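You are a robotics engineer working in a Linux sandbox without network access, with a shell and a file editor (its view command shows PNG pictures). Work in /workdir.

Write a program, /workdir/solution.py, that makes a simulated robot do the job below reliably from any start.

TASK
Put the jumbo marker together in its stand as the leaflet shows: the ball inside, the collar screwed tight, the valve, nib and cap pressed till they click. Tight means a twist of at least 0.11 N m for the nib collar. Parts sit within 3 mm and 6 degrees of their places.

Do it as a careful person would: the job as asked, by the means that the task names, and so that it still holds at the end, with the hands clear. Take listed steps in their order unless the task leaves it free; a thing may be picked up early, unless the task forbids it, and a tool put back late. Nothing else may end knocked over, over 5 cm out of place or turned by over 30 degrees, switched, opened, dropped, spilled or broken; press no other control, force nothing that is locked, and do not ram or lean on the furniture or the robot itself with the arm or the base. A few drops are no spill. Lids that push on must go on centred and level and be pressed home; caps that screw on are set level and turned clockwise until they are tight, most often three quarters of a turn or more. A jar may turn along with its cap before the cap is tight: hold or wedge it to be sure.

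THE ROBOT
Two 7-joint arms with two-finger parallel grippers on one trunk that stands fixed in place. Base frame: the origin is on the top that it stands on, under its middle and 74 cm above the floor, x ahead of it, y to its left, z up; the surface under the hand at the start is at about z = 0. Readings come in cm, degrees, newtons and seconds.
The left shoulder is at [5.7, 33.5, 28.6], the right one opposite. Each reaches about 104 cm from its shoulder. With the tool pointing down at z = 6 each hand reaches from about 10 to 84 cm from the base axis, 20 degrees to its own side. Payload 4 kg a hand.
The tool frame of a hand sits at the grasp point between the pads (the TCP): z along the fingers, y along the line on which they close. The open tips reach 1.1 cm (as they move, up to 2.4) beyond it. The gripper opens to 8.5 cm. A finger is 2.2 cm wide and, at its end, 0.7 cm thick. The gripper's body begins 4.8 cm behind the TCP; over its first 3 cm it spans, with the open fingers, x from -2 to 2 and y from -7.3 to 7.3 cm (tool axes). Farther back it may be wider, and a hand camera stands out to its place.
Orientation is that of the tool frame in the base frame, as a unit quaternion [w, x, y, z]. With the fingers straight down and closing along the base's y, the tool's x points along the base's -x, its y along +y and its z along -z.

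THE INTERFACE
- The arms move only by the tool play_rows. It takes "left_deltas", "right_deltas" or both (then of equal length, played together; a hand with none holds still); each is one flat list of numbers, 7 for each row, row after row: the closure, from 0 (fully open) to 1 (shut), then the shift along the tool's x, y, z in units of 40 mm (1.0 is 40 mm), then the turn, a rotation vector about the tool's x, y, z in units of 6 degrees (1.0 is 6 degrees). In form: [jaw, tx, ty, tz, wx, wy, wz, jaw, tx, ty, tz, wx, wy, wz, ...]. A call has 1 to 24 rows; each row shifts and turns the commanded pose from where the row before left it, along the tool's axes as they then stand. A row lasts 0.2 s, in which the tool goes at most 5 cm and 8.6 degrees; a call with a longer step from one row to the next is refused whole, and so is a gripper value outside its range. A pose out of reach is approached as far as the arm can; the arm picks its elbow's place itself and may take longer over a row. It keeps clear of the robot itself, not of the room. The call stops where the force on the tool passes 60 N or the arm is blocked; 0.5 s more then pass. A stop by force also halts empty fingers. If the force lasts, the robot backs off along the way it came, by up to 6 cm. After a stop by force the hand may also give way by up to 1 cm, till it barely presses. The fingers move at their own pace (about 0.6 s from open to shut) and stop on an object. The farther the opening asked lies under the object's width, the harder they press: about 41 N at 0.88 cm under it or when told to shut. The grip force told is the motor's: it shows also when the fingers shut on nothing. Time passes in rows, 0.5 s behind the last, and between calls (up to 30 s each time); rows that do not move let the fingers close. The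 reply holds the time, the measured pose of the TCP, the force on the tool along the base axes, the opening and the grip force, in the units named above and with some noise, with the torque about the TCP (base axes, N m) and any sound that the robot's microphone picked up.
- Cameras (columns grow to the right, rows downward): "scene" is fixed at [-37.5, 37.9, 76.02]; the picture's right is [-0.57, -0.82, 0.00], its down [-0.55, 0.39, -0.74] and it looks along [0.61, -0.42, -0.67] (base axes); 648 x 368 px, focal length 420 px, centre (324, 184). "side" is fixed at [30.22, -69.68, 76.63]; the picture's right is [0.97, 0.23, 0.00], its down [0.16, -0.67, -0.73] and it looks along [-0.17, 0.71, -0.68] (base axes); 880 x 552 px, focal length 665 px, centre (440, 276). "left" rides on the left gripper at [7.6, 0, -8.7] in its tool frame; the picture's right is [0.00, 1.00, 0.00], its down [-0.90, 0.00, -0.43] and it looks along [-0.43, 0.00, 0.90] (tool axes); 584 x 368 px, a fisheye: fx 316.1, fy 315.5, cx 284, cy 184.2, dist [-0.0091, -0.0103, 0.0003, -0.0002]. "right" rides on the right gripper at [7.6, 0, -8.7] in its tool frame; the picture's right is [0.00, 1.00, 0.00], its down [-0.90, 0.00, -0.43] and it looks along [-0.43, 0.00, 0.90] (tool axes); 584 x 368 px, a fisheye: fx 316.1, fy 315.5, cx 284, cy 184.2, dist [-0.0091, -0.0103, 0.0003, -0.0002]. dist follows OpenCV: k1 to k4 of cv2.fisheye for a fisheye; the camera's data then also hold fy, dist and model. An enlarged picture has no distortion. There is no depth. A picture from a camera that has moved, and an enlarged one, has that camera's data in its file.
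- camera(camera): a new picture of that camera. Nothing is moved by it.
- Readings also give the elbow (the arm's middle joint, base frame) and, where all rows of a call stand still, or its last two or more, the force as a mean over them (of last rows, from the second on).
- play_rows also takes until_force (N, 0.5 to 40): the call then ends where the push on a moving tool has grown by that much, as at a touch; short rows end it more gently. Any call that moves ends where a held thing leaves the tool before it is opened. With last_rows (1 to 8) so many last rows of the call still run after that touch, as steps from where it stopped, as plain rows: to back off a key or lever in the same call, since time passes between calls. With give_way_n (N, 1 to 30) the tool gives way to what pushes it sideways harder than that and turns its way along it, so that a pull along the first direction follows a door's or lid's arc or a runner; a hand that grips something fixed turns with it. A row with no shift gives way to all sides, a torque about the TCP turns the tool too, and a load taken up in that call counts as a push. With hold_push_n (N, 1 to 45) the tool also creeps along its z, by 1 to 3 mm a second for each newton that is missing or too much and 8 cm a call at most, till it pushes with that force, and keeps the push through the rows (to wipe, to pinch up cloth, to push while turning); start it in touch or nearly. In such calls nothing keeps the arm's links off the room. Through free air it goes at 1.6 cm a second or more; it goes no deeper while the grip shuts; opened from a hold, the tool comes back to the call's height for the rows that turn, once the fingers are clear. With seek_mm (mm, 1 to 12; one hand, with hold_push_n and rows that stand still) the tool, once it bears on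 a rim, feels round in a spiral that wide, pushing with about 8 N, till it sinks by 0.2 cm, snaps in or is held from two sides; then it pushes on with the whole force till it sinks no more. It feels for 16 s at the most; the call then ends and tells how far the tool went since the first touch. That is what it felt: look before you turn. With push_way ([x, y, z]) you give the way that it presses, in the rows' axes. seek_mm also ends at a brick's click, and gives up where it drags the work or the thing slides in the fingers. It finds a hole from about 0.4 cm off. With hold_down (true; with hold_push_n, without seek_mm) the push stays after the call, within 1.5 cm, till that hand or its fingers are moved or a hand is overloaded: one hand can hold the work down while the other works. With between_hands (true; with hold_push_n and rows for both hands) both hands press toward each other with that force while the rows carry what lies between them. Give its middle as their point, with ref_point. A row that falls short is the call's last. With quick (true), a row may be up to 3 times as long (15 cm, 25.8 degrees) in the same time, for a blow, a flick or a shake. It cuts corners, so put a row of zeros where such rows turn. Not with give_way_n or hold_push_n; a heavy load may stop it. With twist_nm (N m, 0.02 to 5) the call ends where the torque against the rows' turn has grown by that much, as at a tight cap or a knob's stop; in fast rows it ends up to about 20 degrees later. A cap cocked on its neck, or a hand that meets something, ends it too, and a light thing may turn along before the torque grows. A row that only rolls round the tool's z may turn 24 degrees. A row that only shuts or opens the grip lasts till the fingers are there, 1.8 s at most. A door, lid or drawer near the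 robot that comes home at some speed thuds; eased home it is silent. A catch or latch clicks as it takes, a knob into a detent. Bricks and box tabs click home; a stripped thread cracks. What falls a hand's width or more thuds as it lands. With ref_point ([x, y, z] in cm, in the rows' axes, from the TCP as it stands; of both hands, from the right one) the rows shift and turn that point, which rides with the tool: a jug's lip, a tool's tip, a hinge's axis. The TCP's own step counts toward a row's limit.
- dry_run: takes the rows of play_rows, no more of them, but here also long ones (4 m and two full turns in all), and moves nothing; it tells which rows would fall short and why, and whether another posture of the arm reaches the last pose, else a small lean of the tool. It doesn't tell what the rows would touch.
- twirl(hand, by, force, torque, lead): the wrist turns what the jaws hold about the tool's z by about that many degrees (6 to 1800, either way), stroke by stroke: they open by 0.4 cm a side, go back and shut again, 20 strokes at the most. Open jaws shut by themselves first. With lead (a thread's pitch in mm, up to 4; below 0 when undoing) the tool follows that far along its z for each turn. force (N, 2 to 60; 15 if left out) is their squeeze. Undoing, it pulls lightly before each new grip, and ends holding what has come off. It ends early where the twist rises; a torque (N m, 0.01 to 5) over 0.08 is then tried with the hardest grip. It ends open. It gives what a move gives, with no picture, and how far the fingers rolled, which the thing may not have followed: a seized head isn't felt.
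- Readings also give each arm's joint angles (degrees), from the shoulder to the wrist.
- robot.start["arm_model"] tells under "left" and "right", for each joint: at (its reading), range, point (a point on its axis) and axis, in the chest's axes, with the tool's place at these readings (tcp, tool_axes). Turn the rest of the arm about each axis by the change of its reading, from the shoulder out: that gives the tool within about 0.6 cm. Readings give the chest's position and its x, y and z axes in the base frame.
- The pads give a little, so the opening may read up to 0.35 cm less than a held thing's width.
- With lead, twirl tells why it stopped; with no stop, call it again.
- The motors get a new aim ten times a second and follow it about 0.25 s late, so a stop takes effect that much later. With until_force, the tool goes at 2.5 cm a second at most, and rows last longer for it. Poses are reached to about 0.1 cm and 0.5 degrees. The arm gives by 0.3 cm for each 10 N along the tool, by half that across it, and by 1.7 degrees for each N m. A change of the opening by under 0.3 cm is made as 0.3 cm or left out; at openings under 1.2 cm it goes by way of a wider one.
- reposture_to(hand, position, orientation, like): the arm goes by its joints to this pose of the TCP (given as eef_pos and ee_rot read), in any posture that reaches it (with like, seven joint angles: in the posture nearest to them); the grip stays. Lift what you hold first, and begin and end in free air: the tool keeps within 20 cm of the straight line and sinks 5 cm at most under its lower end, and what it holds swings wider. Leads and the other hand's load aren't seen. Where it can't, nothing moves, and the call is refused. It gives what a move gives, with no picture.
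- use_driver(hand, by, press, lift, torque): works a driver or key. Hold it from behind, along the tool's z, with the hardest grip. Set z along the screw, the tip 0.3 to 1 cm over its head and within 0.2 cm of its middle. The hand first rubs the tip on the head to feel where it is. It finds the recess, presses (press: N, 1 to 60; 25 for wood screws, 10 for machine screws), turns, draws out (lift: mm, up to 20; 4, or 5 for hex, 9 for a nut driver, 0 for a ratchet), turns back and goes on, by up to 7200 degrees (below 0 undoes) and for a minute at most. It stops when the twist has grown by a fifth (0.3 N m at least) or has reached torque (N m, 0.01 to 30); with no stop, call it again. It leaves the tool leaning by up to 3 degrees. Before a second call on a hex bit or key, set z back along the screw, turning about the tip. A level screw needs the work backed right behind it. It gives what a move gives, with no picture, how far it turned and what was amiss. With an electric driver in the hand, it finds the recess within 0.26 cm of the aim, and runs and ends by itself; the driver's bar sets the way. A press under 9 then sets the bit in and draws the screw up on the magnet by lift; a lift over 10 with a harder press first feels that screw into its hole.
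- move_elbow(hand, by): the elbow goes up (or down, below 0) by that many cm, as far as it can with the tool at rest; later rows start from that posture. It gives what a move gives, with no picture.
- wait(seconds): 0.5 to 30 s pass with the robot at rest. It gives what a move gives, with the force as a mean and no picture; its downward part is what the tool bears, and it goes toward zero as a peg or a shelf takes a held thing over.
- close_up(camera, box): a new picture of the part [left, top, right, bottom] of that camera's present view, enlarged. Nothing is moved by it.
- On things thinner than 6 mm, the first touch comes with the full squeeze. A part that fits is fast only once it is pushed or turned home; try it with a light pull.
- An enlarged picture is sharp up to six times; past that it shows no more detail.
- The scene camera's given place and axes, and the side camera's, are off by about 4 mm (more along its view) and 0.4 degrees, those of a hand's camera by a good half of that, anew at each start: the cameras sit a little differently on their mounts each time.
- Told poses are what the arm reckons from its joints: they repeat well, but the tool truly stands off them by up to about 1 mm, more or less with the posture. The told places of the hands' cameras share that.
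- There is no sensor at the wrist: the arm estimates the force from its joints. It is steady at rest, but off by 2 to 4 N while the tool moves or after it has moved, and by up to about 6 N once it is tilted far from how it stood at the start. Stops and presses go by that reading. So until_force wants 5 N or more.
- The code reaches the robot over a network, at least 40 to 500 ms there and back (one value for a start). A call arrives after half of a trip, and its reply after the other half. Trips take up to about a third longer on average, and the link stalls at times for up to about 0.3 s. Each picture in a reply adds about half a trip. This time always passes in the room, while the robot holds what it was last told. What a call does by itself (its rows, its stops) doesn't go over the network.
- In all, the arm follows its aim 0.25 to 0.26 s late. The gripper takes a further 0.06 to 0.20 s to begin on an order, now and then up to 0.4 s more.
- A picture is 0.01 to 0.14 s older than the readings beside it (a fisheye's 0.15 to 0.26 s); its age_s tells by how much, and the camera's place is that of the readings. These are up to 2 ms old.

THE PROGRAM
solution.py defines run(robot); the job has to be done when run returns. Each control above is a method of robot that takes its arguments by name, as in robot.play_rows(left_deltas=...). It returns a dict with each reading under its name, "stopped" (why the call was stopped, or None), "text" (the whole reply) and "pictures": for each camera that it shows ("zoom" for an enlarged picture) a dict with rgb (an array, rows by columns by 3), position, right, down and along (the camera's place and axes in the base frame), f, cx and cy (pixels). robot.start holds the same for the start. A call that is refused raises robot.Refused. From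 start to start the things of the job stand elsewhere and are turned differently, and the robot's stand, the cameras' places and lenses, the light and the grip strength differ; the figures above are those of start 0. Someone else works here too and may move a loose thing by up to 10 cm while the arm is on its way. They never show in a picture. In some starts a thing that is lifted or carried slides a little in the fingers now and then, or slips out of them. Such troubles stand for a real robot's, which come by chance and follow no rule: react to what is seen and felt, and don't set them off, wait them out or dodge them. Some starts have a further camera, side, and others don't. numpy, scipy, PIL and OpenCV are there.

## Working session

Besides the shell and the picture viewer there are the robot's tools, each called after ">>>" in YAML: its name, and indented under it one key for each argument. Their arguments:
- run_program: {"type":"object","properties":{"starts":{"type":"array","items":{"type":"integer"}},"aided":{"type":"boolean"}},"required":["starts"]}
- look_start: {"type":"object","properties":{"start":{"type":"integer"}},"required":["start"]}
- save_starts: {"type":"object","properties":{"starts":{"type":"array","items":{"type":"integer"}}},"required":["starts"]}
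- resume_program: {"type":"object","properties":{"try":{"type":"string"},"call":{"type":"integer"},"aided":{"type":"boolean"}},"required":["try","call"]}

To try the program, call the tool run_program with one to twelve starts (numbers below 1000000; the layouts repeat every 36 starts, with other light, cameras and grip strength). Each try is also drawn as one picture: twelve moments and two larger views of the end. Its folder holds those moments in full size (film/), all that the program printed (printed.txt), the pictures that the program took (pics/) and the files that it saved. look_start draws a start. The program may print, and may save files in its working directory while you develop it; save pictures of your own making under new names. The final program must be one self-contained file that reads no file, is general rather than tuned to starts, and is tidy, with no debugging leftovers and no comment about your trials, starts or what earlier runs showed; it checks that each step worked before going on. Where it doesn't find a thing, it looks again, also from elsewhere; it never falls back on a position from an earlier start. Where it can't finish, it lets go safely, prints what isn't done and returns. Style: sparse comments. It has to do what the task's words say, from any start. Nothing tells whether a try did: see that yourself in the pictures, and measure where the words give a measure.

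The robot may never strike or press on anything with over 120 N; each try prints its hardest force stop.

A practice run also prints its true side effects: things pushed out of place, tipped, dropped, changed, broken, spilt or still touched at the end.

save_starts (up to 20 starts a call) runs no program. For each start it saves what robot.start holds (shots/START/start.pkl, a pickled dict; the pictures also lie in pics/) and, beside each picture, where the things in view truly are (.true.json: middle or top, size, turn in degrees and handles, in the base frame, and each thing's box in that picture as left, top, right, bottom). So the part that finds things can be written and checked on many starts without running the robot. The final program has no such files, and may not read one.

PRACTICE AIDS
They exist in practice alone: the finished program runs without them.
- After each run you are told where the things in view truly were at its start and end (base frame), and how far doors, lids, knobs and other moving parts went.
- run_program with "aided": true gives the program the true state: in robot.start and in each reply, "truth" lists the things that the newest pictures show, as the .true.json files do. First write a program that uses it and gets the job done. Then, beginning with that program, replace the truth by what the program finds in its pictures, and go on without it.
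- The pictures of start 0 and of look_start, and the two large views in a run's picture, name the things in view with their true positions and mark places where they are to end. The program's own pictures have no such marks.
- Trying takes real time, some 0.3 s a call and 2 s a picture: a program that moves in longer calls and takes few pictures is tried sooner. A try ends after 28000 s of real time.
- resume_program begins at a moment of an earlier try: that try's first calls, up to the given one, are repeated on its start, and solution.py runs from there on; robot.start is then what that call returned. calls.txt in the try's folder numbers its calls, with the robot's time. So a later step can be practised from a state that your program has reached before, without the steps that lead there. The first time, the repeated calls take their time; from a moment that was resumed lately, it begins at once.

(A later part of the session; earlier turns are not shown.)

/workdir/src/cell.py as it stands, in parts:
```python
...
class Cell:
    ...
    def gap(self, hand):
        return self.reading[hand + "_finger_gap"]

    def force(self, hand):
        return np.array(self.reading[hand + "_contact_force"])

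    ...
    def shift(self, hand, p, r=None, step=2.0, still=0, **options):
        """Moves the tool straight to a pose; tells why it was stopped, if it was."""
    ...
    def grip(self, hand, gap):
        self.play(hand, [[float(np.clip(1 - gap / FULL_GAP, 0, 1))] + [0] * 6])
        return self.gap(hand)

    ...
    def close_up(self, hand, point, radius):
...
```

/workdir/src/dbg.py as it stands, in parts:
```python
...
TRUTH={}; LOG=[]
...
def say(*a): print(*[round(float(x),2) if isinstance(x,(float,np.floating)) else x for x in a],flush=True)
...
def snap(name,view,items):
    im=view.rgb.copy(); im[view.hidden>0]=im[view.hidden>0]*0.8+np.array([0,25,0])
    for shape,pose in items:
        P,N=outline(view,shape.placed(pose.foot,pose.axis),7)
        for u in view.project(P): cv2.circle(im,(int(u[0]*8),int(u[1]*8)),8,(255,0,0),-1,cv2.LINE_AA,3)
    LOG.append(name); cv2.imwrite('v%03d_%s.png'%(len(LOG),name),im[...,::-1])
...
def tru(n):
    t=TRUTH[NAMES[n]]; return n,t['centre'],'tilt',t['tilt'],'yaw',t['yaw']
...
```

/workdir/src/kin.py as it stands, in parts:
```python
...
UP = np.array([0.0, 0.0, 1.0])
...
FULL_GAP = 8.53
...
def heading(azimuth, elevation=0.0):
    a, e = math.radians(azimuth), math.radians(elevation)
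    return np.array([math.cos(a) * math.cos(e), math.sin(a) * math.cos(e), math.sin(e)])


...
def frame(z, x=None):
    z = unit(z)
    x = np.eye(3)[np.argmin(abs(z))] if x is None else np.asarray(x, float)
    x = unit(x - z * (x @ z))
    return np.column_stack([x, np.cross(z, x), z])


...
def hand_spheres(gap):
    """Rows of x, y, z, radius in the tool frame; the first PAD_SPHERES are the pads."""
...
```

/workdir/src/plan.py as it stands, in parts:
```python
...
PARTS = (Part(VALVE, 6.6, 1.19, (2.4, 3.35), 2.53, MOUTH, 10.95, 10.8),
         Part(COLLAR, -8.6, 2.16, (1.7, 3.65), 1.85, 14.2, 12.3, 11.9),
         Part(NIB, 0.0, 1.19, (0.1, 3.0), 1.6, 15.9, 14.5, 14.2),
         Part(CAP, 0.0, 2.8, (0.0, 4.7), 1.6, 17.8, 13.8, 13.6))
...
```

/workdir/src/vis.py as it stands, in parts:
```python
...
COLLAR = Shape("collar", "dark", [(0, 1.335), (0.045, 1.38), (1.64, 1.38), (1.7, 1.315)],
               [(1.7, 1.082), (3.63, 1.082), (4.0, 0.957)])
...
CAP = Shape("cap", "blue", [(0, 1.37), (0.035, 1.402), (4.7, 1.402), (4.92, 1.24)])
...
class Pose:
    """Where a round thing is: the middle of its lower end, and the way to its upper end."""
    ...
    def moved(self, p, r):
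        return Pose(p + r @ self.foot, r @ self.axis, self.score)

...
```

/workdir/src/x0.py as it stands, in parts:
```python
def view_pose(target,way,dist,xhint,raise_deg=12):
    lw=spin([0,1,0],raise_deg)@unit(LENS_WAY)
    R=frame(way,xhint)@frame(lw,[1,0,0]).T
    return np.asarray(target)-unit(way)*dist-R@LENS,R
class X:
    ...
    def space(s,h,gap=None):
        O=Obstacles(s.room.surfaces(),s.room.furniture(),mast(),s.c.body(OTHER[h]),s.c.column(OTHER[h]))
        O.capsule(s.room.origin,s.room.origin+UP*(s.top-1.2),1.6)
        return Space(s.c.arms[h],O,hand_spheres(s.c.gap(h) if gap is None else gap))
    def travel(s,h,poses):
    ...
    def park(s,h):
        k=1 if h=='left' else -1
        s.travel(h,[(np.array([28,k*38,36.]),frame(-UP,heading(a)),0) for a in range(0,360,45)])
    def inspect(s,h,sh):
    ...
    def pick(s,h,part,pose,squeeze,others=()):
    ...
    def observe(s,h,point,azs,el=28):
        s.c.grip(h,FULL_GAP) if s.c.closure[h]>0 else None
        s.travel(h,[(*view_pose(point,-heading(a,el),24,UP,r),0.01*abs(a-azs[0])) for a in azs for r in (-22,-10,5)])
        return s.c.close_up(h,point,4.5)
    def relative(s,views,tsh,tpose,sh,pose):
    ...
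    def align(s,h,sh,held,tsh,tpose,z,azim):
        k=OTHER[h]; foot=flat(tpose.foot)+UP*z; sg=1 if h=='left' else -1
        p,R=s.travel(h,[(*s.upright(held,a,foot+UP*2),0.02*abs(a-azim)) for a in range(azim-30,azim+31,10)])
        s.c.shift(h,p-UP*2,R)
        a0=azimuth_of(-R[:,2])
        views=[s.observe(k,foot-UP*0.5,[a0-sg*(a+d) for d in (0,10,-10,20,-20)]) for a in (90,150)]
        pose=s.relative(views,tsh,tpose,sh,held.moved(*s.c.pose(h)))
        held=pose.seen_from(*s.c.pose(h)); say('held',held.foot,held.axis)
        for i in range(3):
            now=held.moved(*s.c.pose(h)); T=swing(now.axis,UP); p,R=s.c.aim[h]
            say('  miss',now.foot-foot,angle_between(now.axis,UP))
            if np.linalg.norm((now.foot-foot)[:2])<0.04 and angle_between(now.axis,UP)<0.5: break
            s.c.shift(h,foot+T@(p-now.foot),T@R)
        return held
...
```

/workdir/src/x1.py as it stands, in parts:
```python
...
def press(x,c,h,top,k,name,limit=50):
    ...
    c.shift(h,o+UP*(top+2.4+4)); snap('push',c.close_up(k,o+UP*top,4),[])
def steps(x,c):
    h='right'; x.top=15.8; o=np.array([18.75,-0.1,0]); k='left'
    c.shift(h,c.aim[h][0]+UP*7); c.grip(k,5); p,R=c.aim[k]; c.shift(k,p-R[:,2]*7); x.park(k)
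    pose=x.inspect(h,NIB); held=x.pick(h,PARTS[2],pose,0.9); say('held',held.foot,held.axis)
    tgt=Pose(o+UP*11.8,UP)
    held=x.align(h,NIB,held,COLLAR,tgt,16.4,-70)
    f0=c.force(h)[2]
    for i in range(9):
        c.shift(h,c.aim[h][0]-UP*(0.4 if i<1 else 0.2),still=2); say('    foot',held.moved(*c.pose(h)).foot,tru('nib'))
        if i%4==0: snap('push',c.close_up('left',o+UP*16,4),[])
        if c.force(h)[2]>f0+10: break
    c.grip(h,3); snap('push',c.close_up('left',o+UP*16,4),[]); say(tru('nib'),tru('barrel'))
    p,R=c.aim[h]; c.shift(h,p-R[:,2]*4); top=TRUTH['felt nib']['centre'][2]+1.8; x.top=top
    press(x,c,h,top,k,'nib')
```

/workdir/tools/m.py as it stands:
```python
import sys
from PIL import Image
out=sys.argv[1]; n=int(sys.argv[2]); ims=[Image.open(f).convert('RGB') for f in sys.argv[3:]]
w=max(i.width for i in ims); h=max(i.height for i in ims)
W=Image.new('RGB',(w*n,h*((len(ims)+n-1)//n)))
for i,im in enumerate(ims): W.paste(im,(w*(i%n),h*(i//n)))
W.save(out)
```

View /tmp/a.png

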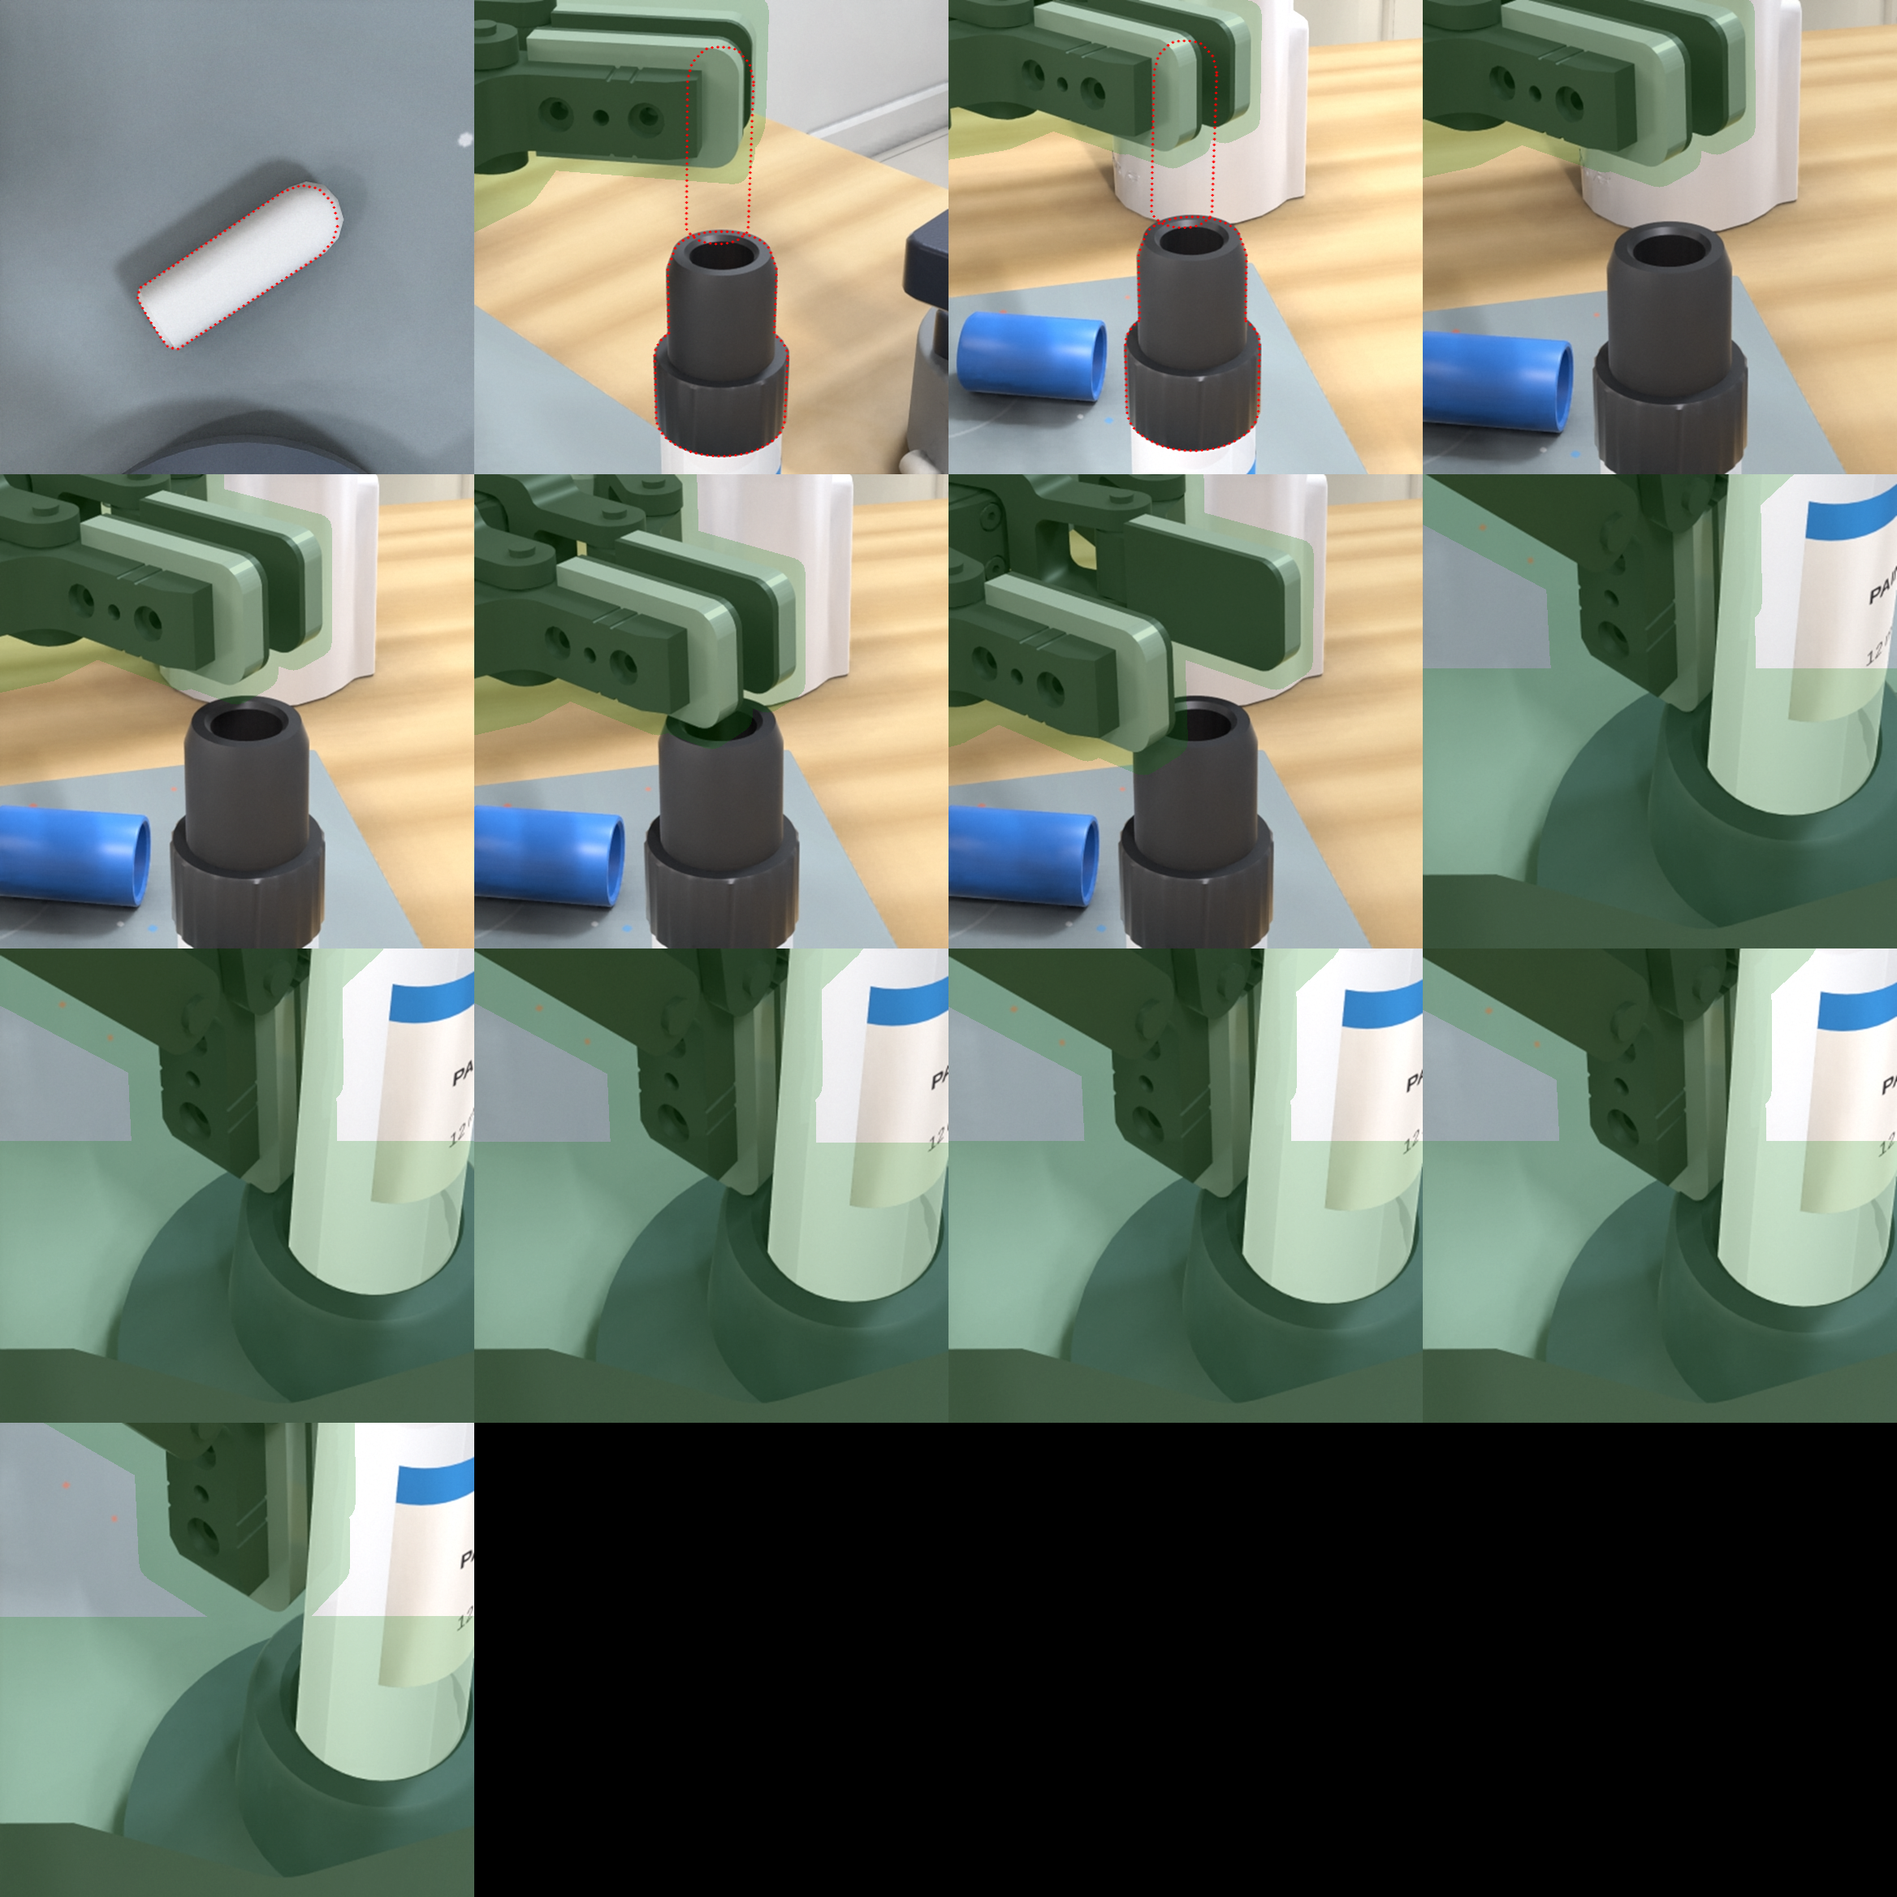

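```bash
cd /workdir
python - <<'EOF'
s=open('/workdir/src/x0.py').read()
s=s.replace("hand_spheres(s.c.gap(h) if gap is None else gap))","hand_spheres(gap) if gap is not None else np.vstack([hand_spheres(s.c.gap(h))]+[[0,y,z,1.9] for y in (-2.5,0,2.5) for z in (0.6,-2.5) if s.c.gap(h)>6]))")
open('/workdir/src/x0.py','w').write(s)
s=open('/workdir/src/x1.py').read()
s=s.replace("pose,0.9)","pose,0)").replace("    tgt=Pose","    assert c.gap(h)>0.8\n    tgt=Pose").replace("    f0=c.force","    assert c.gap(h)>0.8\n    f0=c.force").replace("; x.top=top","; x.top=top; assert top>16")
open('/workdir/src/x1.py','w').write(s)
EOF
cat src/kin.py src/vis.py src/cell.py src/plan.py src/dbg.py src/x0.py src/x1.py > solution.py
```

```text
(no output)
```

>>> resume_program:
  try: "017_start2"
  call: 149
  aided: true

```text
start 2: the program ran to its end; ended at 491 s after 59 calls; force stops 0; side effects: none; picture: runs/019_start2/film.png
truly, at the start (base frame, cm): mixing ball middle [28.0, 13.7, 2.9], turned -98.0 degrees; pump valve middle [19.3, -7.7, 2.1], turned -150.0 degrees; nib collar middle [13.6, -17.3, 2.5], turned -109.0 degrees; felt nib middle [24.8, -3.6, 1.8], turned -178.0 degrees; jumbo cap middle [20.8, -12.7, 2.6], turned 63.0 degrees; jumbo marker leaflet middle [50.2, -2.4, 13.3], turned -107.0 degrees; gift box middle [42.1, -67.6, 36.6], turned -98.0 degrees; marker barrel middle [18.8, -0.2, 7.4], turned -98.0 degrees; parts block middle [22.9, 14.4, 1.8], turned -98.0 degrees; marker stand middle [18.8, -0.2, 3.2], turned -98.0 degrees; marker parts board middle [22.8, -0.7, 0.6], turned -98.0 degrees; window handle middle [69.9, 1.3, 68.7], turned to 0.0 degrees (shut 0.0, open 90.0)
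truly, at the end (base frame, cm): mixing ball middle [28.0, 13.7, 2.9], turned -95.0 degrees; nib collar middle [18.7, -0.1, 13.8], turned -111.0 degrees; felt nib middle [18.7, -0.1, 16.1], turned -48.0 degrees; jumbo cap middle [18.7, -17.0, 2.6], turned -119.0 degrees; marker barrel middle [18.7, -0.1, 7.4], turned -100.0 degrees; parts block middle [22.9, 14.4, 1.8], turned -98.0 degrees; marker stand middle [18.8, -0.1, 3.2], turned -98.0 degrees; marker parts board middle [22.8, -0.7, 0.6], turned -98.0 degrees; jumbo marker leaflet middle [50.2, -2.4, 13.3], turned -107.0 degrees
truly, parts that move: window handle turns from 0 (shut) to 90 (open) degrees: 0 at the start, 0 to 0 on the way, 0 at the end
, -0.1, 17.0], 'tilt', 1, 'yaw', -48.0)
#37 play_r r t 460.2 [19.59, -1.8, 17.91] F [-2.1, 4.2, -5.0] M [0.77, 0.37, -0.03] gap 0.99 28.4  
    foot [18.74 -0.11 14.97] ('nib', [18.7, -0.1, 16.8], 'tilt', 1, 'yaw', -48.0)
#38 play_r r t 461.6 [19.58, -1.79, 17.78] F [-2.4, 3.7, -5.2] M [0.75, 0.37, -0.11] gap 0.99 28.5  
    foot [18.73 -0.09 14.84] ('nib', [18.7, -0.1, 16.6], 'tilt', 1, 'yaw', -48.0)
#39 play_r r t 463.1 [19.6, -1.81, 17.59] F [-3.0, 5.0, -5.9] M [0.73, 0.38, -0.14] gap 0.99 28.4  
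    foot [18.75 -0.11 14.65] ('nib', [18.7, -0.1, 16.4], 'tilt', 1, 'yaw', -48.0)
#40 play_r r t 464.5 [19.67, -1.77, 17.39] F [-2.8, 3.5, -4.1] M [0.55, 0.24, -0.23] gap 0.99 28.3  
    foot [18.82 -0.07 14.45] ('nib', [18.7, -0.1, 16.2], 'tilt', 1, 'yaw', -48.0)
#42 play_r r t 466.4 [19.67, -1.77, 17.39] F [-2.7, 3.7, -4.1] M [0.55, 0.24, -0.23] gap 3.0 0.0  
('nib', [18.8, -0.1, 16.2], 'tilt', 0, 'yaw', -48.0) ('barrel', [18.7, -0.1, 7.4], 'tilt', 0, 'yaw', -100.0)
#44 play_r r t 468.3 [21.66, -5.31, 17.38] F [-2.9, 2.7, -6.2] M [0.86, 0.65, -0.27] gap 3.0 0.0  
#45 play_r r t 469.9 [21.64, -5.29, 17.39] F [-2.8, 2.9, -5.8] M [0.83, 0.6, -0.28] gap 0.0 22.5  
travel right [18.75 -0.1  24.4 ] [-0. -0. -1.] [ 0.5  -0.87  0.  ] [  68.   10.   -0.  108.    0.   62. -129.] cost 1.27 2
#49 play_r r t 479.5 [18.74, -0.14, 20.76] F [-0.5, 1.0, -1.5] M [-0.04, -0.05, 0.11] gap 0.0 23.1  
#50 play_r r t 480.9 [18.76, -0.13, 20.58] F [0.1, 1.4, -1.7] M [-0.06, 0.03, 0.09] gap 0.0 23.0  
    tip 18.18 ('nib', [18.8, -0.1, 16.2], 'tilt', 0, 'yaw', -48.0)
#52 play_r r t 482.9 [18.7, -0.06, 20.38] F [0.4, 1.6, -0.8] M [-0.13, 0.06, 0.17] gap 0.0 22.9  
    tip 17.98 ('nib', [18.8, -0.1, 16.2], 'tilt', 0, 'yaw', -48.0)
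#53 play_r r t 484.3 [18.79, -0.02, 20.39] F [0.3, 1.2, 3.4] M [-0.09, 0.1, 0.14] gap 0.0 19.0  
    tip 17.99 ('nib', [18.8, -0.1, 16.2], 'tilt', 1, 'yaw', -48.0)
#54 play_r r t 485.8 [18.79, -0.03, 20.37] F [0.5, 1.8, 7.1] M [-0.18, 0.13, 0.11] gap 0.0 19.0  
    tip 17.97 ('nib', [18.8, -0.1, 16.1], 'tilt', 0, 'yaw', -48.0)
#55 play_r r t 487.2 [18.81, -0.01, 20.36] F [0.2, 1.7, 8.6] M [-0.17, 0.06, 0.11] gap 0.0 19.0  
    tip 17.96 ('nib', [18.9, -0.1, 16.1], 'tilt', 0, 'yaw', -48.0)
#56 play_r r t 488.7 [18.77, -0.1, 20.24] F [1.3, 0.7, 11.3] M [-0.1, 0.28, 0.1] gap 0.0 18.7  ['heard: snap']
    tip 17.84 ('nib', [18.8, -0.1, 16.0], 'tilt', 0, 'yaw', -48.0)
#58 play_r r t 490.7 [18.74, -0.15, 24.4] F [1.1, 0.7, -2.6] M [0.01, 0.02, -0.2] gap 0.0 22.6
```

```bash
cd /workdir; tail -n +8 runs/019_start2/printed.txt | cut -c1-170 | head -48;  python tools/m.py /tmp/a.png 4 runs/019_start2/v0*.png; python -c "
from PIL import Image; i=Image.open('/tmp/a.png'); i.resize((1400,int(1400*i.height/i.width))).save('/tmp/a.png')"; tail -1 runs/019_start2/calls.txt
```

```text
#8 play_r r t 402.6 [18.78, -0.16, 21.54] F [0.0, 1.3, -1.1] M [-0.1, -0.01, -0.05] gap 8.52 0.0  
travel right [24.8   3.14 16.42] [-0.  -0.1 -1. ] [-0.  -1.   0.1] [  81.   27.   24.  102.   -9.   58. -144.] cost 0.93 2
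found [24.87 -3.61  1.8 ] [ 0.04 -1.    0.  ] [np.float64(0.8502673796791443), np.float64(0.7021276595744681)] ('nib', [24.8, -3.6, 1.8], 'tilt', 90, 'yaw', -178.0)
grip 1.11 0 [24.9  -4.51  3.74] [ 0.  0. -1.] [ 0.04 -1.    0.  ]
#12 play_r r t 409.5 [24.78, 3.1, 16.4] F [1.0, 1.4, 0.0] M [0.0, 0.18, -0.19] gap 2.13 0.0  
travel right [24.9  -4.51  7.74] [ 0.  0. -1.] [ 0.04 -1.    0.  ] [  56.   27.   -0.  124.    0.   29. -144.] cost 0.75 2
#15 play_r r t 415.6 [24.91, -4.52, 3.75] F [0.3, -0.1, -0.6] M [0.02, -0.05, -0.06] gap 2.13 0.1  
#16 play_r r t 416.9 [24.92, -4.51, 3.74] F [0.2, 0.0, -0.6] M [0.01, -0.06, -0.04] gap 1.05 28.8  
#17 play_r r t 419.0 [24.86, -4.58, 9.79] F [0.8, 1.5, -1.4] M [-0.1, 0.01, -0.09] gap 0.99 29.3  
held [-2.69  0.02  1.95] [ 1.  0. -0.]
travel right [19.7  -1.79 21.1 ] [-0.5   0.87 -0.  ] [-0.  0.  1.] [  19.   56.   14.  134.  -69.   97. -167.] cost 2.87 1
#20 play_r r t 425.8 [19.7, -1.83, 19.08] F [-2.2, 1.7, -4.8] M [0.68, 0.43, -0.25] gap 0.99 29.0  
#21 play_r l t 427.3 [27.99, 38.02, 36.01] F [0.4, -1.7, -2.0] M [0.28, -0.05, -0.1] gap 8.52 0.0  
travel left [29.14  8.62 18.49] [-0.76 -0.64 -0.13] [-0.1  -0.08  0.99] [-12.  61. -27. 101. -34.  84. 148.] cost 0.96 1
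travel left [22.71 10.78 20.76] [-0.34 -0.93  0.13] [0.04 0.12 0.99] [-48.  80. -43. 133. -38.  51. 161.] cost 1.99 1
  target [-0.03  0.02  0.02] 0.92
  target [-0.08  0.05 -0.02] 0.85
  part [ 0.05  0.02 -0.21] [0.02 0.01 1.  ] 0.67
held [-2.91  0.07  1.94] [ 1.    0.01 -0.01]
  miss [ 0.02 -0.05 -0.22] 1.03
#27 play_r r t 448.4 [19.62, -1.72, 19.31] F [-1.5, 1.9, -5.5] M [0.77, 0.42, -0.35] gap 0.99 29.1  
  miss [ 0.01  0.1  -0.01] 0.2
#28 play_r r t 449.4 [19.58, -1.87, 19.3] F [-2.5, 1.7, -5.5] M [0.78, 0.47, -0.51] gap 0.99 28.3  
  miss [-0.03 -0.05 -0.02] 0.23
#29 play_r r t 450.4 [19.57, -1.78, 19.39] F [-2.2, 2.0, -5.8] M [0.84, 0.54, -0.44] gap 0.99 28.5  
#30 play_r r t 451.9 [19.57, -1.82, 18.93] F [-1.9, 1.2, -5.1] M [0.77, 0.44, -0.34] gap 0.99 29.0  
    foot [18.72 -0.12 15.99] ('nib', [18.6, -0.1, 17.8], 'tilt', 1, 'yaw', -48.0)
#32 play_r r t 453.9 [19.61, -1.8, 18.79] F [-1.4, 2.3, -5.1] M [0.78, 0.47, -0.28] gap 0.99 29.0  
    foot [18.76 -0.1  15.85] ('nib', [18.7, -0.1, 17.6], 'tilt', 1, 'yaw', -48.0)
#33 play_r r t 455.3 [19.6, -1.8, 18.57] F [-2.6, 1.9, -3.8] M [0.62, 0.37, -0.38] gap 0.99 29.4  
    foot [18.75 -0.1  15.63] ('nib', [18.7, -0.1, 17.4], 'tilt', 1, 'yaw', -48.0)
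#34 play_r r t 456.8 [19.6, -1.81, 18.38] F [-3.4, 2.7, -3.0] M [0.54, 0.25, -0.39] gap 0.99 28.7  
    foot [18.75 -0.12 15.44] ('nib', [18.7, -0.1, 17.2], 'tilt', 1, 'yaw', -48.0)
#35 play_r r t 458.2 [19.61, -1.82, 18.16] F [-3.2, 2.9, -4.1] M [0.65, 0.34, -0.37] gap 0.99 28.5  
    foot [18.76 -0.12 15.22] ('nib', [18.7, -0.1, 17.0], 'tilt', 1, 'yaw', -48.0)
#37 play_r r t 460.2 [19.59, -1.8, 17.91] F [-2.1, 4.2, -5.0] M [0.77, 0.37, -0.03] gap 0.99 28.4  
    foot [18.74 -0.11 14.97] ('nib', [18.7, -0.1, 16.8], 'tilt', 1, 'yaw', -48.0)
#38 play_r r t 461.6 [19.58, -1.79, 17.78] F [-2.4, 3.7, -5.2] M [0.75, 0.37, -0.11] gap 0.99 28.5  
    foot [18.73 -0.09 14.84] ('nib', [18.7, -0.1, 16.6], 'tilt', 1, 'yaw', -48.0)
#39 play_r r t 463.1 [19.6, -1.81, 17.59] F [-3.0, 5.0, -5.9] M [0.73, 0.38, -0.14] gap 0.99 28.4  
    foot [18.75 -0.11 14.65] ('nib', [18.7, -0.1, 16.4], 'tilt', 1, 'yaw', -48.0)
#40 play_r r t 464.5 [19.67, -1.77, 17.39] F [-2.8, 3.5, -4.1] M [0.55, 0.24, -0.23] gap 0.99 28.3  
    foot [18.82 -0.07 14.45] ('nib', [18.7, -0.1, 16.2], 'tilt', 1, 'yaw', -48.0)
#42 play_r r t 466.4 [19.67, -1.77, 17.39] F [-2.7, 3.7, -4.1] M [0.55, 0.24, -0.23] gap 3.0 0.0  
('nib', [18.8, -0.1, 16.2], 'tilt', 0, 'yaw', -48.0) ('barrel', [18.7, -0.1, 7.4], 'tilt', 0, 'yaw', -100.0)
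#44 play_r r t 468.3 [21.66, -5.31, 17.38] F [-2.9, 2.7, -6.2] M [0.86, 0.65, -0.27] gap 3.0 0.0  
#45 play_r r t 469.9 [21.64, -5.29, 17.39] F [-2.8, 2.9, -5.8] M [0.83, 0.6, -0.28] gap 0.0 22.5  
travel right [18.75 -0.1  24.4 ] [-0. -0. -1.] [ 0.5  -0.87  0.  ] [  68.   10.   -0.  108.    0.   62. -129.] cost 1.27 2
208 491.0 s close_up
```

View /tmp/a.png

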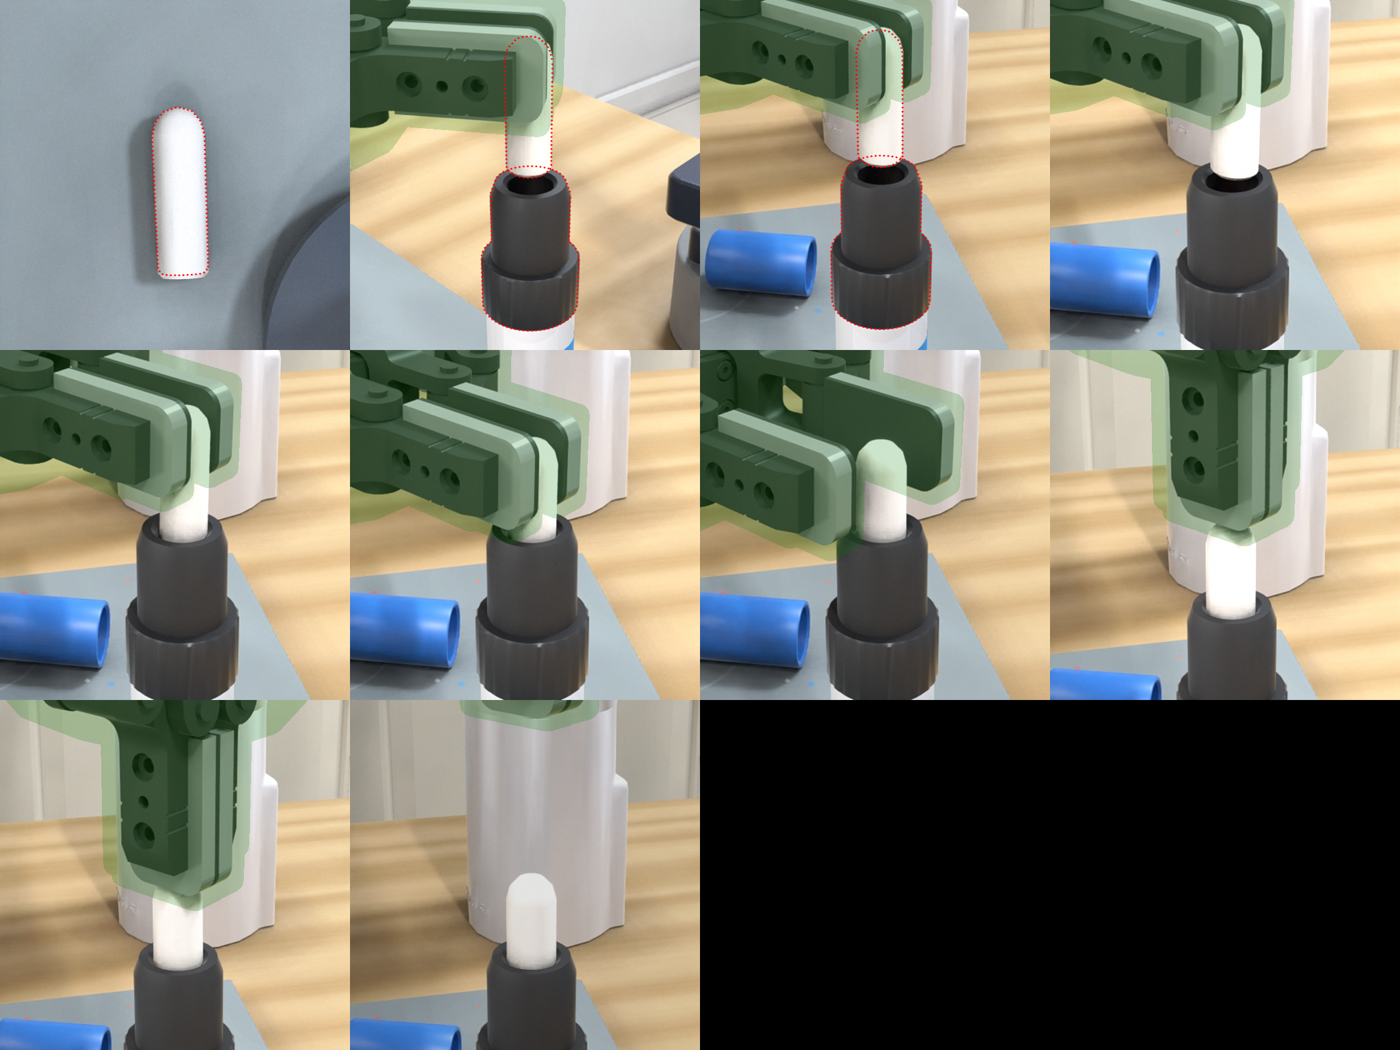

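```bash
cd /workdir
python - <<'EOF'
s=open('/workdir/src/x1.py').read()
s=s[:s.index('def steps')]+'''def steps(x,c):
    h='right'; x.top=17.9; o=np.array([18.75,-0.1,0]); k='left'
    pose=x.inspect(h,CAP); held=x.pick(h,PARTS[3],pose,0); say('held',held.foot,held.axis)
    assert c.gap(h)>0.8
    tgt=Pose(o+UP*11.8,UP)
    held=x.align(h,CAP,held,COLLAR,tgt,18.3,-70)
    assert c.gap(h)>0.8
    f0=c.force(h)[2]
    for i in range(19):
        c.shift(h,c.aim[h][0]-UP*(0.7 if i<3 else 0.2),still=2); say('    foot',held.moved(*c.pose(h)).foot,tru('cap'))
        if i%4==0: snap('push',c.close_up('left',o+UP*16,4),[])
        if c.force(h)[2]>f0+10: break
    c.grip(h,4); snap('push',c.close_up('left',o+UP*16,4),[]); say(tru('cap'),tru('barrel'))
    p,R=c.aim[h]; c.shift(h,p-R[:,2]*4); top=TRUTH['jumbo cap']['centre'][2]+2.46; x.top=top; assert top>16
    press(x,c,h,top,k,'cap')
'''
open('/workdir/src/x1.py','w').write(s)
s=open('/workdir/src/x0.py').read()
s=s.replace("s.observe(k,foot-UP*0.5,","s.observe(k,foot-UP*1.2,").replace("s.c.close_up(h,point,4.5)","s.c.close_up(h,point,5.5)")
open('/workdir/src/x0.py','w').write(s)
EOF
cat src/kin.py src/vis.py src/cell.py src/plan.py src/dbg.py src/x0.py src/x1.py > solution.py
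```

```text
(no output)
```

>>> resume_program:
  try: "019_start2"
  call: 208
  aided: true

```text
start 2: the program crashed; ended at 530 s after 17 calls; force stops 0; side effects: mk cap is still touched; picture: runs/020_start2/film.png
truly, at the start (base frame, cm): mixing ball middle [28.0, 13.7, 2.9], turned -98.0 degrees; pump valve middle [19.3, -7.7, 2.1], turned -150.0 degrees; nib collar middle [13.6, -17.3, 2.5], turned -109.0 degrees; felt nib middle [24.8, -3.6, 1.8], turned -178.0 degrees; jumbo cap middle [20.8, -12.7, 2.6], turned 63.0 degrees; jumbo marker leaflet middle [50.2, -2.4, 13.3], turned -107.0 degrees; gift box middle [42.1, -67.6, 36.6], turned -98.0 degrees; marker barrel middle [18.8, -0.2, 7.4], turned -98.0 degrees; parts block middle [22.9, 14.4, 1.8], turned -98.0 degrees; marker stand middle [18.8, -0.2, 3.2], turned -98.0 degrees; marker parts board middle [22.8, -0.7, 0.6], turned -98.0 degrees; window handle middle [69.9, 1.3, 68.7], turned to 0.0 degrees (shut 0.0, open 90.0)
truly, at the end (base frame, cm): nib collar middle [18.8, -0.1, 13.8], turned -111.0 degrees; felt nib middle [18.8, -0.1, 16.1], turned -48.0 degrees; jumbo cap middle [18.7, -0.2, 20.7], turned 129.0 degrees; marker barrel middle [18.8, -0.1, 7.4], turned -100.0 degrees; parts block middle [22.9, 14.4, 1.8], turned -98.0 degrees; marker stand middle [18.8, -0.1, 3.2], turned -98.0 degrees; marker parts board middle [22.8, -0.7, 0.6], turned -98.0 degrees; jumbo marker leaflet middle [50.2, -2.4, 13.3], turned -107.0 degrees
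truly, parts that move: window handle turns from 0 (shut) to 90 (open) degrees: 0 at the start, 0 to 0 on the way, 0 at the end
ray([ 0.2 , -0.12,  0.26])}
#2 play_r r t 494.4 [18.77, -0.17, 24.37] F [0.7, 0.7, -2.3] M [0.12, 0.0, -0.13] gap 8.52 0.0  
travel right [ 18.7  -10.26  17.22] [-0.  -0.1 -1. ] [-0.  -1.   0.1] [  63.    9.   -0.  126.    3.   50. -156.] cost 0.8 1
found [ 18.75 -16.96   2.6 ] [ 0.88 -0.48  0.  ] [np.float64(0.9196141479099679), np.float64(0.9838709677419355)] ('cap', [18.7, -17.0, 2.6], 'tilt', 90, 'yaw', -119.0)
grip 0.7 20 [ 20.06 -17.67   3.9 ] [-0.3   0.16 -0.94] [ 0.83 -0.45 -0.34]
#5 play_r r t 499.4 [18.7, -10.25, 17.22] F [1.0, 0.8, -0.9] M [0.0, 0.27, -0.1] gap 3.72 0.1  
travel right [ 20.06 -17.67   7.9 ] [-0.3   0.16 -0.94] [ 0.83 -0.45 -0.34] [  3.  26. -27. 140. -11.  28. -47.] cost 2.56 1
#8 play_r r t 508.6 [20.06, -17.64, 3.87] F [-0.1, 0.7, -1.0] M [0.15, -0.01, 0.08] gap 3.72 0.1  
#9 play_r r t 509.9 [20.07, -17.64, 3.88] F [0.1, 0.6, -1.0] M [0.15, 0.0, 0.1] gap 2.79 28.5  
#10 play_r r t 511.9 [20.06, -17.67, 9.93] F [0.2, 0.5, -3.7] M [0.17, 0.3, -0.15] gap 2.79 28.7  
held [-3.26  0.02  2.57] [ 0.94  0.   -0.35]
travel right [19.55 -1.1  24.25] [-0.6   0.72 -0.35] [-0.22  0.26  0.94] [  1.  34. -21. 126. -57.  69. 154.] cost 2.1 2
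#14 play_r r t 526.4 [19.54, -1.17, 22.22] F [0.6, 3.0, -3.5] M [0.3, 0.4, 0.3] gap 2.79 28.5  
#15 play_r l t 527.4 [22.73, 10.75, 20.72] F [2.4, -3.1, 0.9] M [0.39, -0.15, -0.69] gap 8.52 0.1  
travel left [27.47 10.29 19.69] [-0.64 -0.76 -0.13] [-0.08 -0.1   0.99] [ -1.  53.   0. 113. 132. -92. -11.] cost 1.41 1
Traceback (most recent call last):
  File "solution.py", line 889, in run
    steps(x,c)
    ~~~~~^^^^^
  File "solution.py", line 905, in steps
    held=x.align(h,CAP,held,COLLAR,tgt,18.3,-70)
  File "solution.py", line 878, in align
    views=[s.observe(k,foot-UP*1.2,[a0-sg*(a+d) for d in (0,10,-10,20,-20)]) for a in (90,150)]
           ~~~~~~~~~^^^^^^^^^^^^^^^^^^^^^^^^^^^^^^^^^^^^^^^^^^^^^^^^^^^^^^^^
  File "solution.py", line 859, in observe
    s.travel(h,[(*view_pose(point,-heading(a,el),24,UP,r),0.01*abs(a-azs[0])) for a in azs for r in (-22,-10,5)])
    ~~~~~~~~^^^^^^^^^^^^^^^^^^^^^^^^^^^^^^^^^^^^^^^^^^^^^^^^^^^^^^^^^^^^^^^^^^^^^^^^^^^^^^^^^^^^^^^^^^^^^^^^^^^^^
  File "solution.py", line 828, in travel
    raise Trouble('no way %d'%len(opts))
<run_path>.Trouble: no way 0
```

```bash
cd /workdir; tail -n +4 runs/020_start2/printed.txt | cut -c1-170 | head -56;  python tools/m.py /tmp/a.png 4 runs/020_start2/v0*.png; python -c "
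from PIL import Image; i=Image.open('/tmp/a.png'); i.resize((1400,int(1400*i.height/i.width))).save('/tmp/a.png')"; tail -1 runs/020_start2/calls.txt
```

```text
#2 play_r r t 494.4 [18.77, -0.17, 24.37] F [0.7, 0.7, -2.3] M [0.12, 0.0, -0.13] gap 8.52 0.0  
travel right [ 18.7  -10.26  17.22] [-0.  -0.1 -1. ] [-0.  -1.   0.1] [  63.    9.   -0.  126.    3.   50. -156.] cost 0.8 1
found [ 18.75 -16.96   2.6 ] [ 0.88 -0.48  0.  ] [np.float64(0.9196141479099679), np.float64(0.9838709677419355)] ('cap', [18.7, -17.0, 2.6], 'tilt', 90, 'yaw', -119.0)
grip 0.7 20 [ 20.06 -17.67   3.9 ] [-0.3   0.16 -0.94] [ 0.83 -0.45 -0.34]
#5 play_r r t 499.4 [18.7, -10.25, 17.22] F [1.0, 0.8, -0.9] M [0.0, 0.27, -0.1] gap 3.72 0.1  
travel right [ 20.06 -17.67   7.9 ] [-0.3   0.16 -0.94] [ 0.83 -0.45 -0.34] [  3.  26. -27. 140. -11.  28. -47.] cost 2.56 1
#8 play_r r t 508.6 [20.06, -17.64, 3.87] F [-0.1, 0.7, -1.0] M [0.15, -0.01, 0.08] gap 3.72 0.1  
#9 play_r r t 509.9 [20.07, -17.64, 3.88] F [0.1, 0.6, -1.0] M [0.15, 0.0, 0.1] gap 2.79 28.5  
#10 play_r r t 511.9 [20.06, -17.67, 9.93] F [0.2, 0.5, -3.7] M [0.17, 0.3, -0.15] gap 2.79 28.7  
held [-3.26  0.02  2.57] [ 0.94  0.   -0.35]
travel right [19.55 -1.1  24.25] [-0.6   0.72 -0.35] [-0.22  0.26  0.94] [  1.  34. -21. 126. -57.  69. 154.] cost 2.1 2
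#14 play_r r t 526.4 [19.54, -1.17, 22.22] F [0.6, 3.0, -3.5] M [0.3, 0.4, 0.3] gap 2.79 28.5  
#15 play_r l t 527.4 [22.73, 10.75, 20.72] F [2.4, -3.1, 0.9] M [0.39, -0.15, -0.69] gap 8.52 0.1  
travel left [27.47 10.29 19.69] [-0.64 -0.76 -0.13] [-0.08 -0.1   0.99] [ -1.  53.   0. 113. 132. -92. -11.] cost 1.41 1
Traceback (most recent call last):
  File "solution.py", line 889, in run
    steps(x,c)
    ~~~~~^^^^^
  File "solution.py", line 905, in steps
    held=x.align(h,CAP,held,COLLAR,tgt,18.3,-70)
  File "solution.py", line 878, in align
    views=[s.observe(k,foot-UP*1.2,[a0-sg*(a+d) for d in (0,10,-10,20,-20)]) for a in (90,150)]
           ~~~~~~~~~^^^^^^^^^^^^^^^^^^^^^^^^^^^^^^^^^^^^^^^^^^^^^^^^^^^^^^^^
  File "solution.py", line 859, in observe
    s.travel(h,[(*view_pose(point,-heading(a,el),24,UP,r),0.01*abs(a-azs[0])) for a in azs for r in (-22,-10,5)])
    ~~~~~~~~^^^^^^^^^^^^^^^^^^^^^^^^^^^^^^^^^^^^^^^^^^^^^^^^^^^^^^^^^^^^^^^^^^^^^^^^^^^^^^^^^^^^^^^^^^^^^^^^^^^^^
  File "solution.py", line 828, in travel
    raise Trouble('no way %d'%len(opts))
<run_path>.Trouble: no way 0
225 529.9 s close_up
```

View /tmp/a.png

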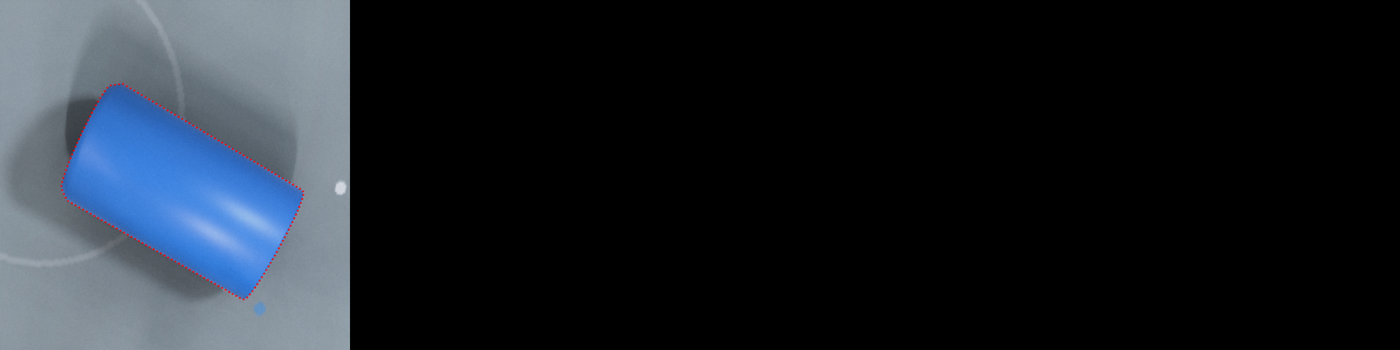

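```bash
cd /workdir; python - <<'EOF'
s=open('/workdir/src/x1.py').read()
a=s.index("    pose=x.inspect"); b=s.index("    f0=c.force")
s=s[:a]+"    held=Pose([-3.26,0.02,2.57],[0.94,0,-0.35]); c.closure[h]=1\n"+s[b:]
s+='''    say(tru('cap'),tru('nib'),tru('collar'))
    x.park('right'); h='left'; b=np.array(TRUTH['mixing ball']['centre']); c.grip(h,FULL_GAP)
    x.travel(h,[(*view_pose(b,-UP,24,heading(a),20),0) for a in range(0,360,30)]); snap('ball',c.close_up(h,b,2.5),[])
    c.grip(h,2.6); p,R=x.travel(h,[(b+UP*(2.4-0.35+4),frame(-UP,heading(a)),0) for a in range(0,360,30)])
    c.shift(h,p-UP*4,step=1); c.grip(h,0.6); c.shift(h,p+UP*3); snap('ball',c.close_up(h,p+UP*1,2.5),[]); say(tru('ball'))
    c.grip(h,0); c.shift(h,p+UP*1); say(tru('ball')); c.shift(h,p-UP*3.9,step=1); c.grip(h,2.6); c.shift(h,p);  say(tru('ball'))
'''
open('/workdir/src/x1.py','w').write(s)
EOF
cat src/kin.py src/vis.py src/cell.py src/plan.py src/dbg.py src/x0.py src/x1.py > solution.py
```

```text
(no output)
```

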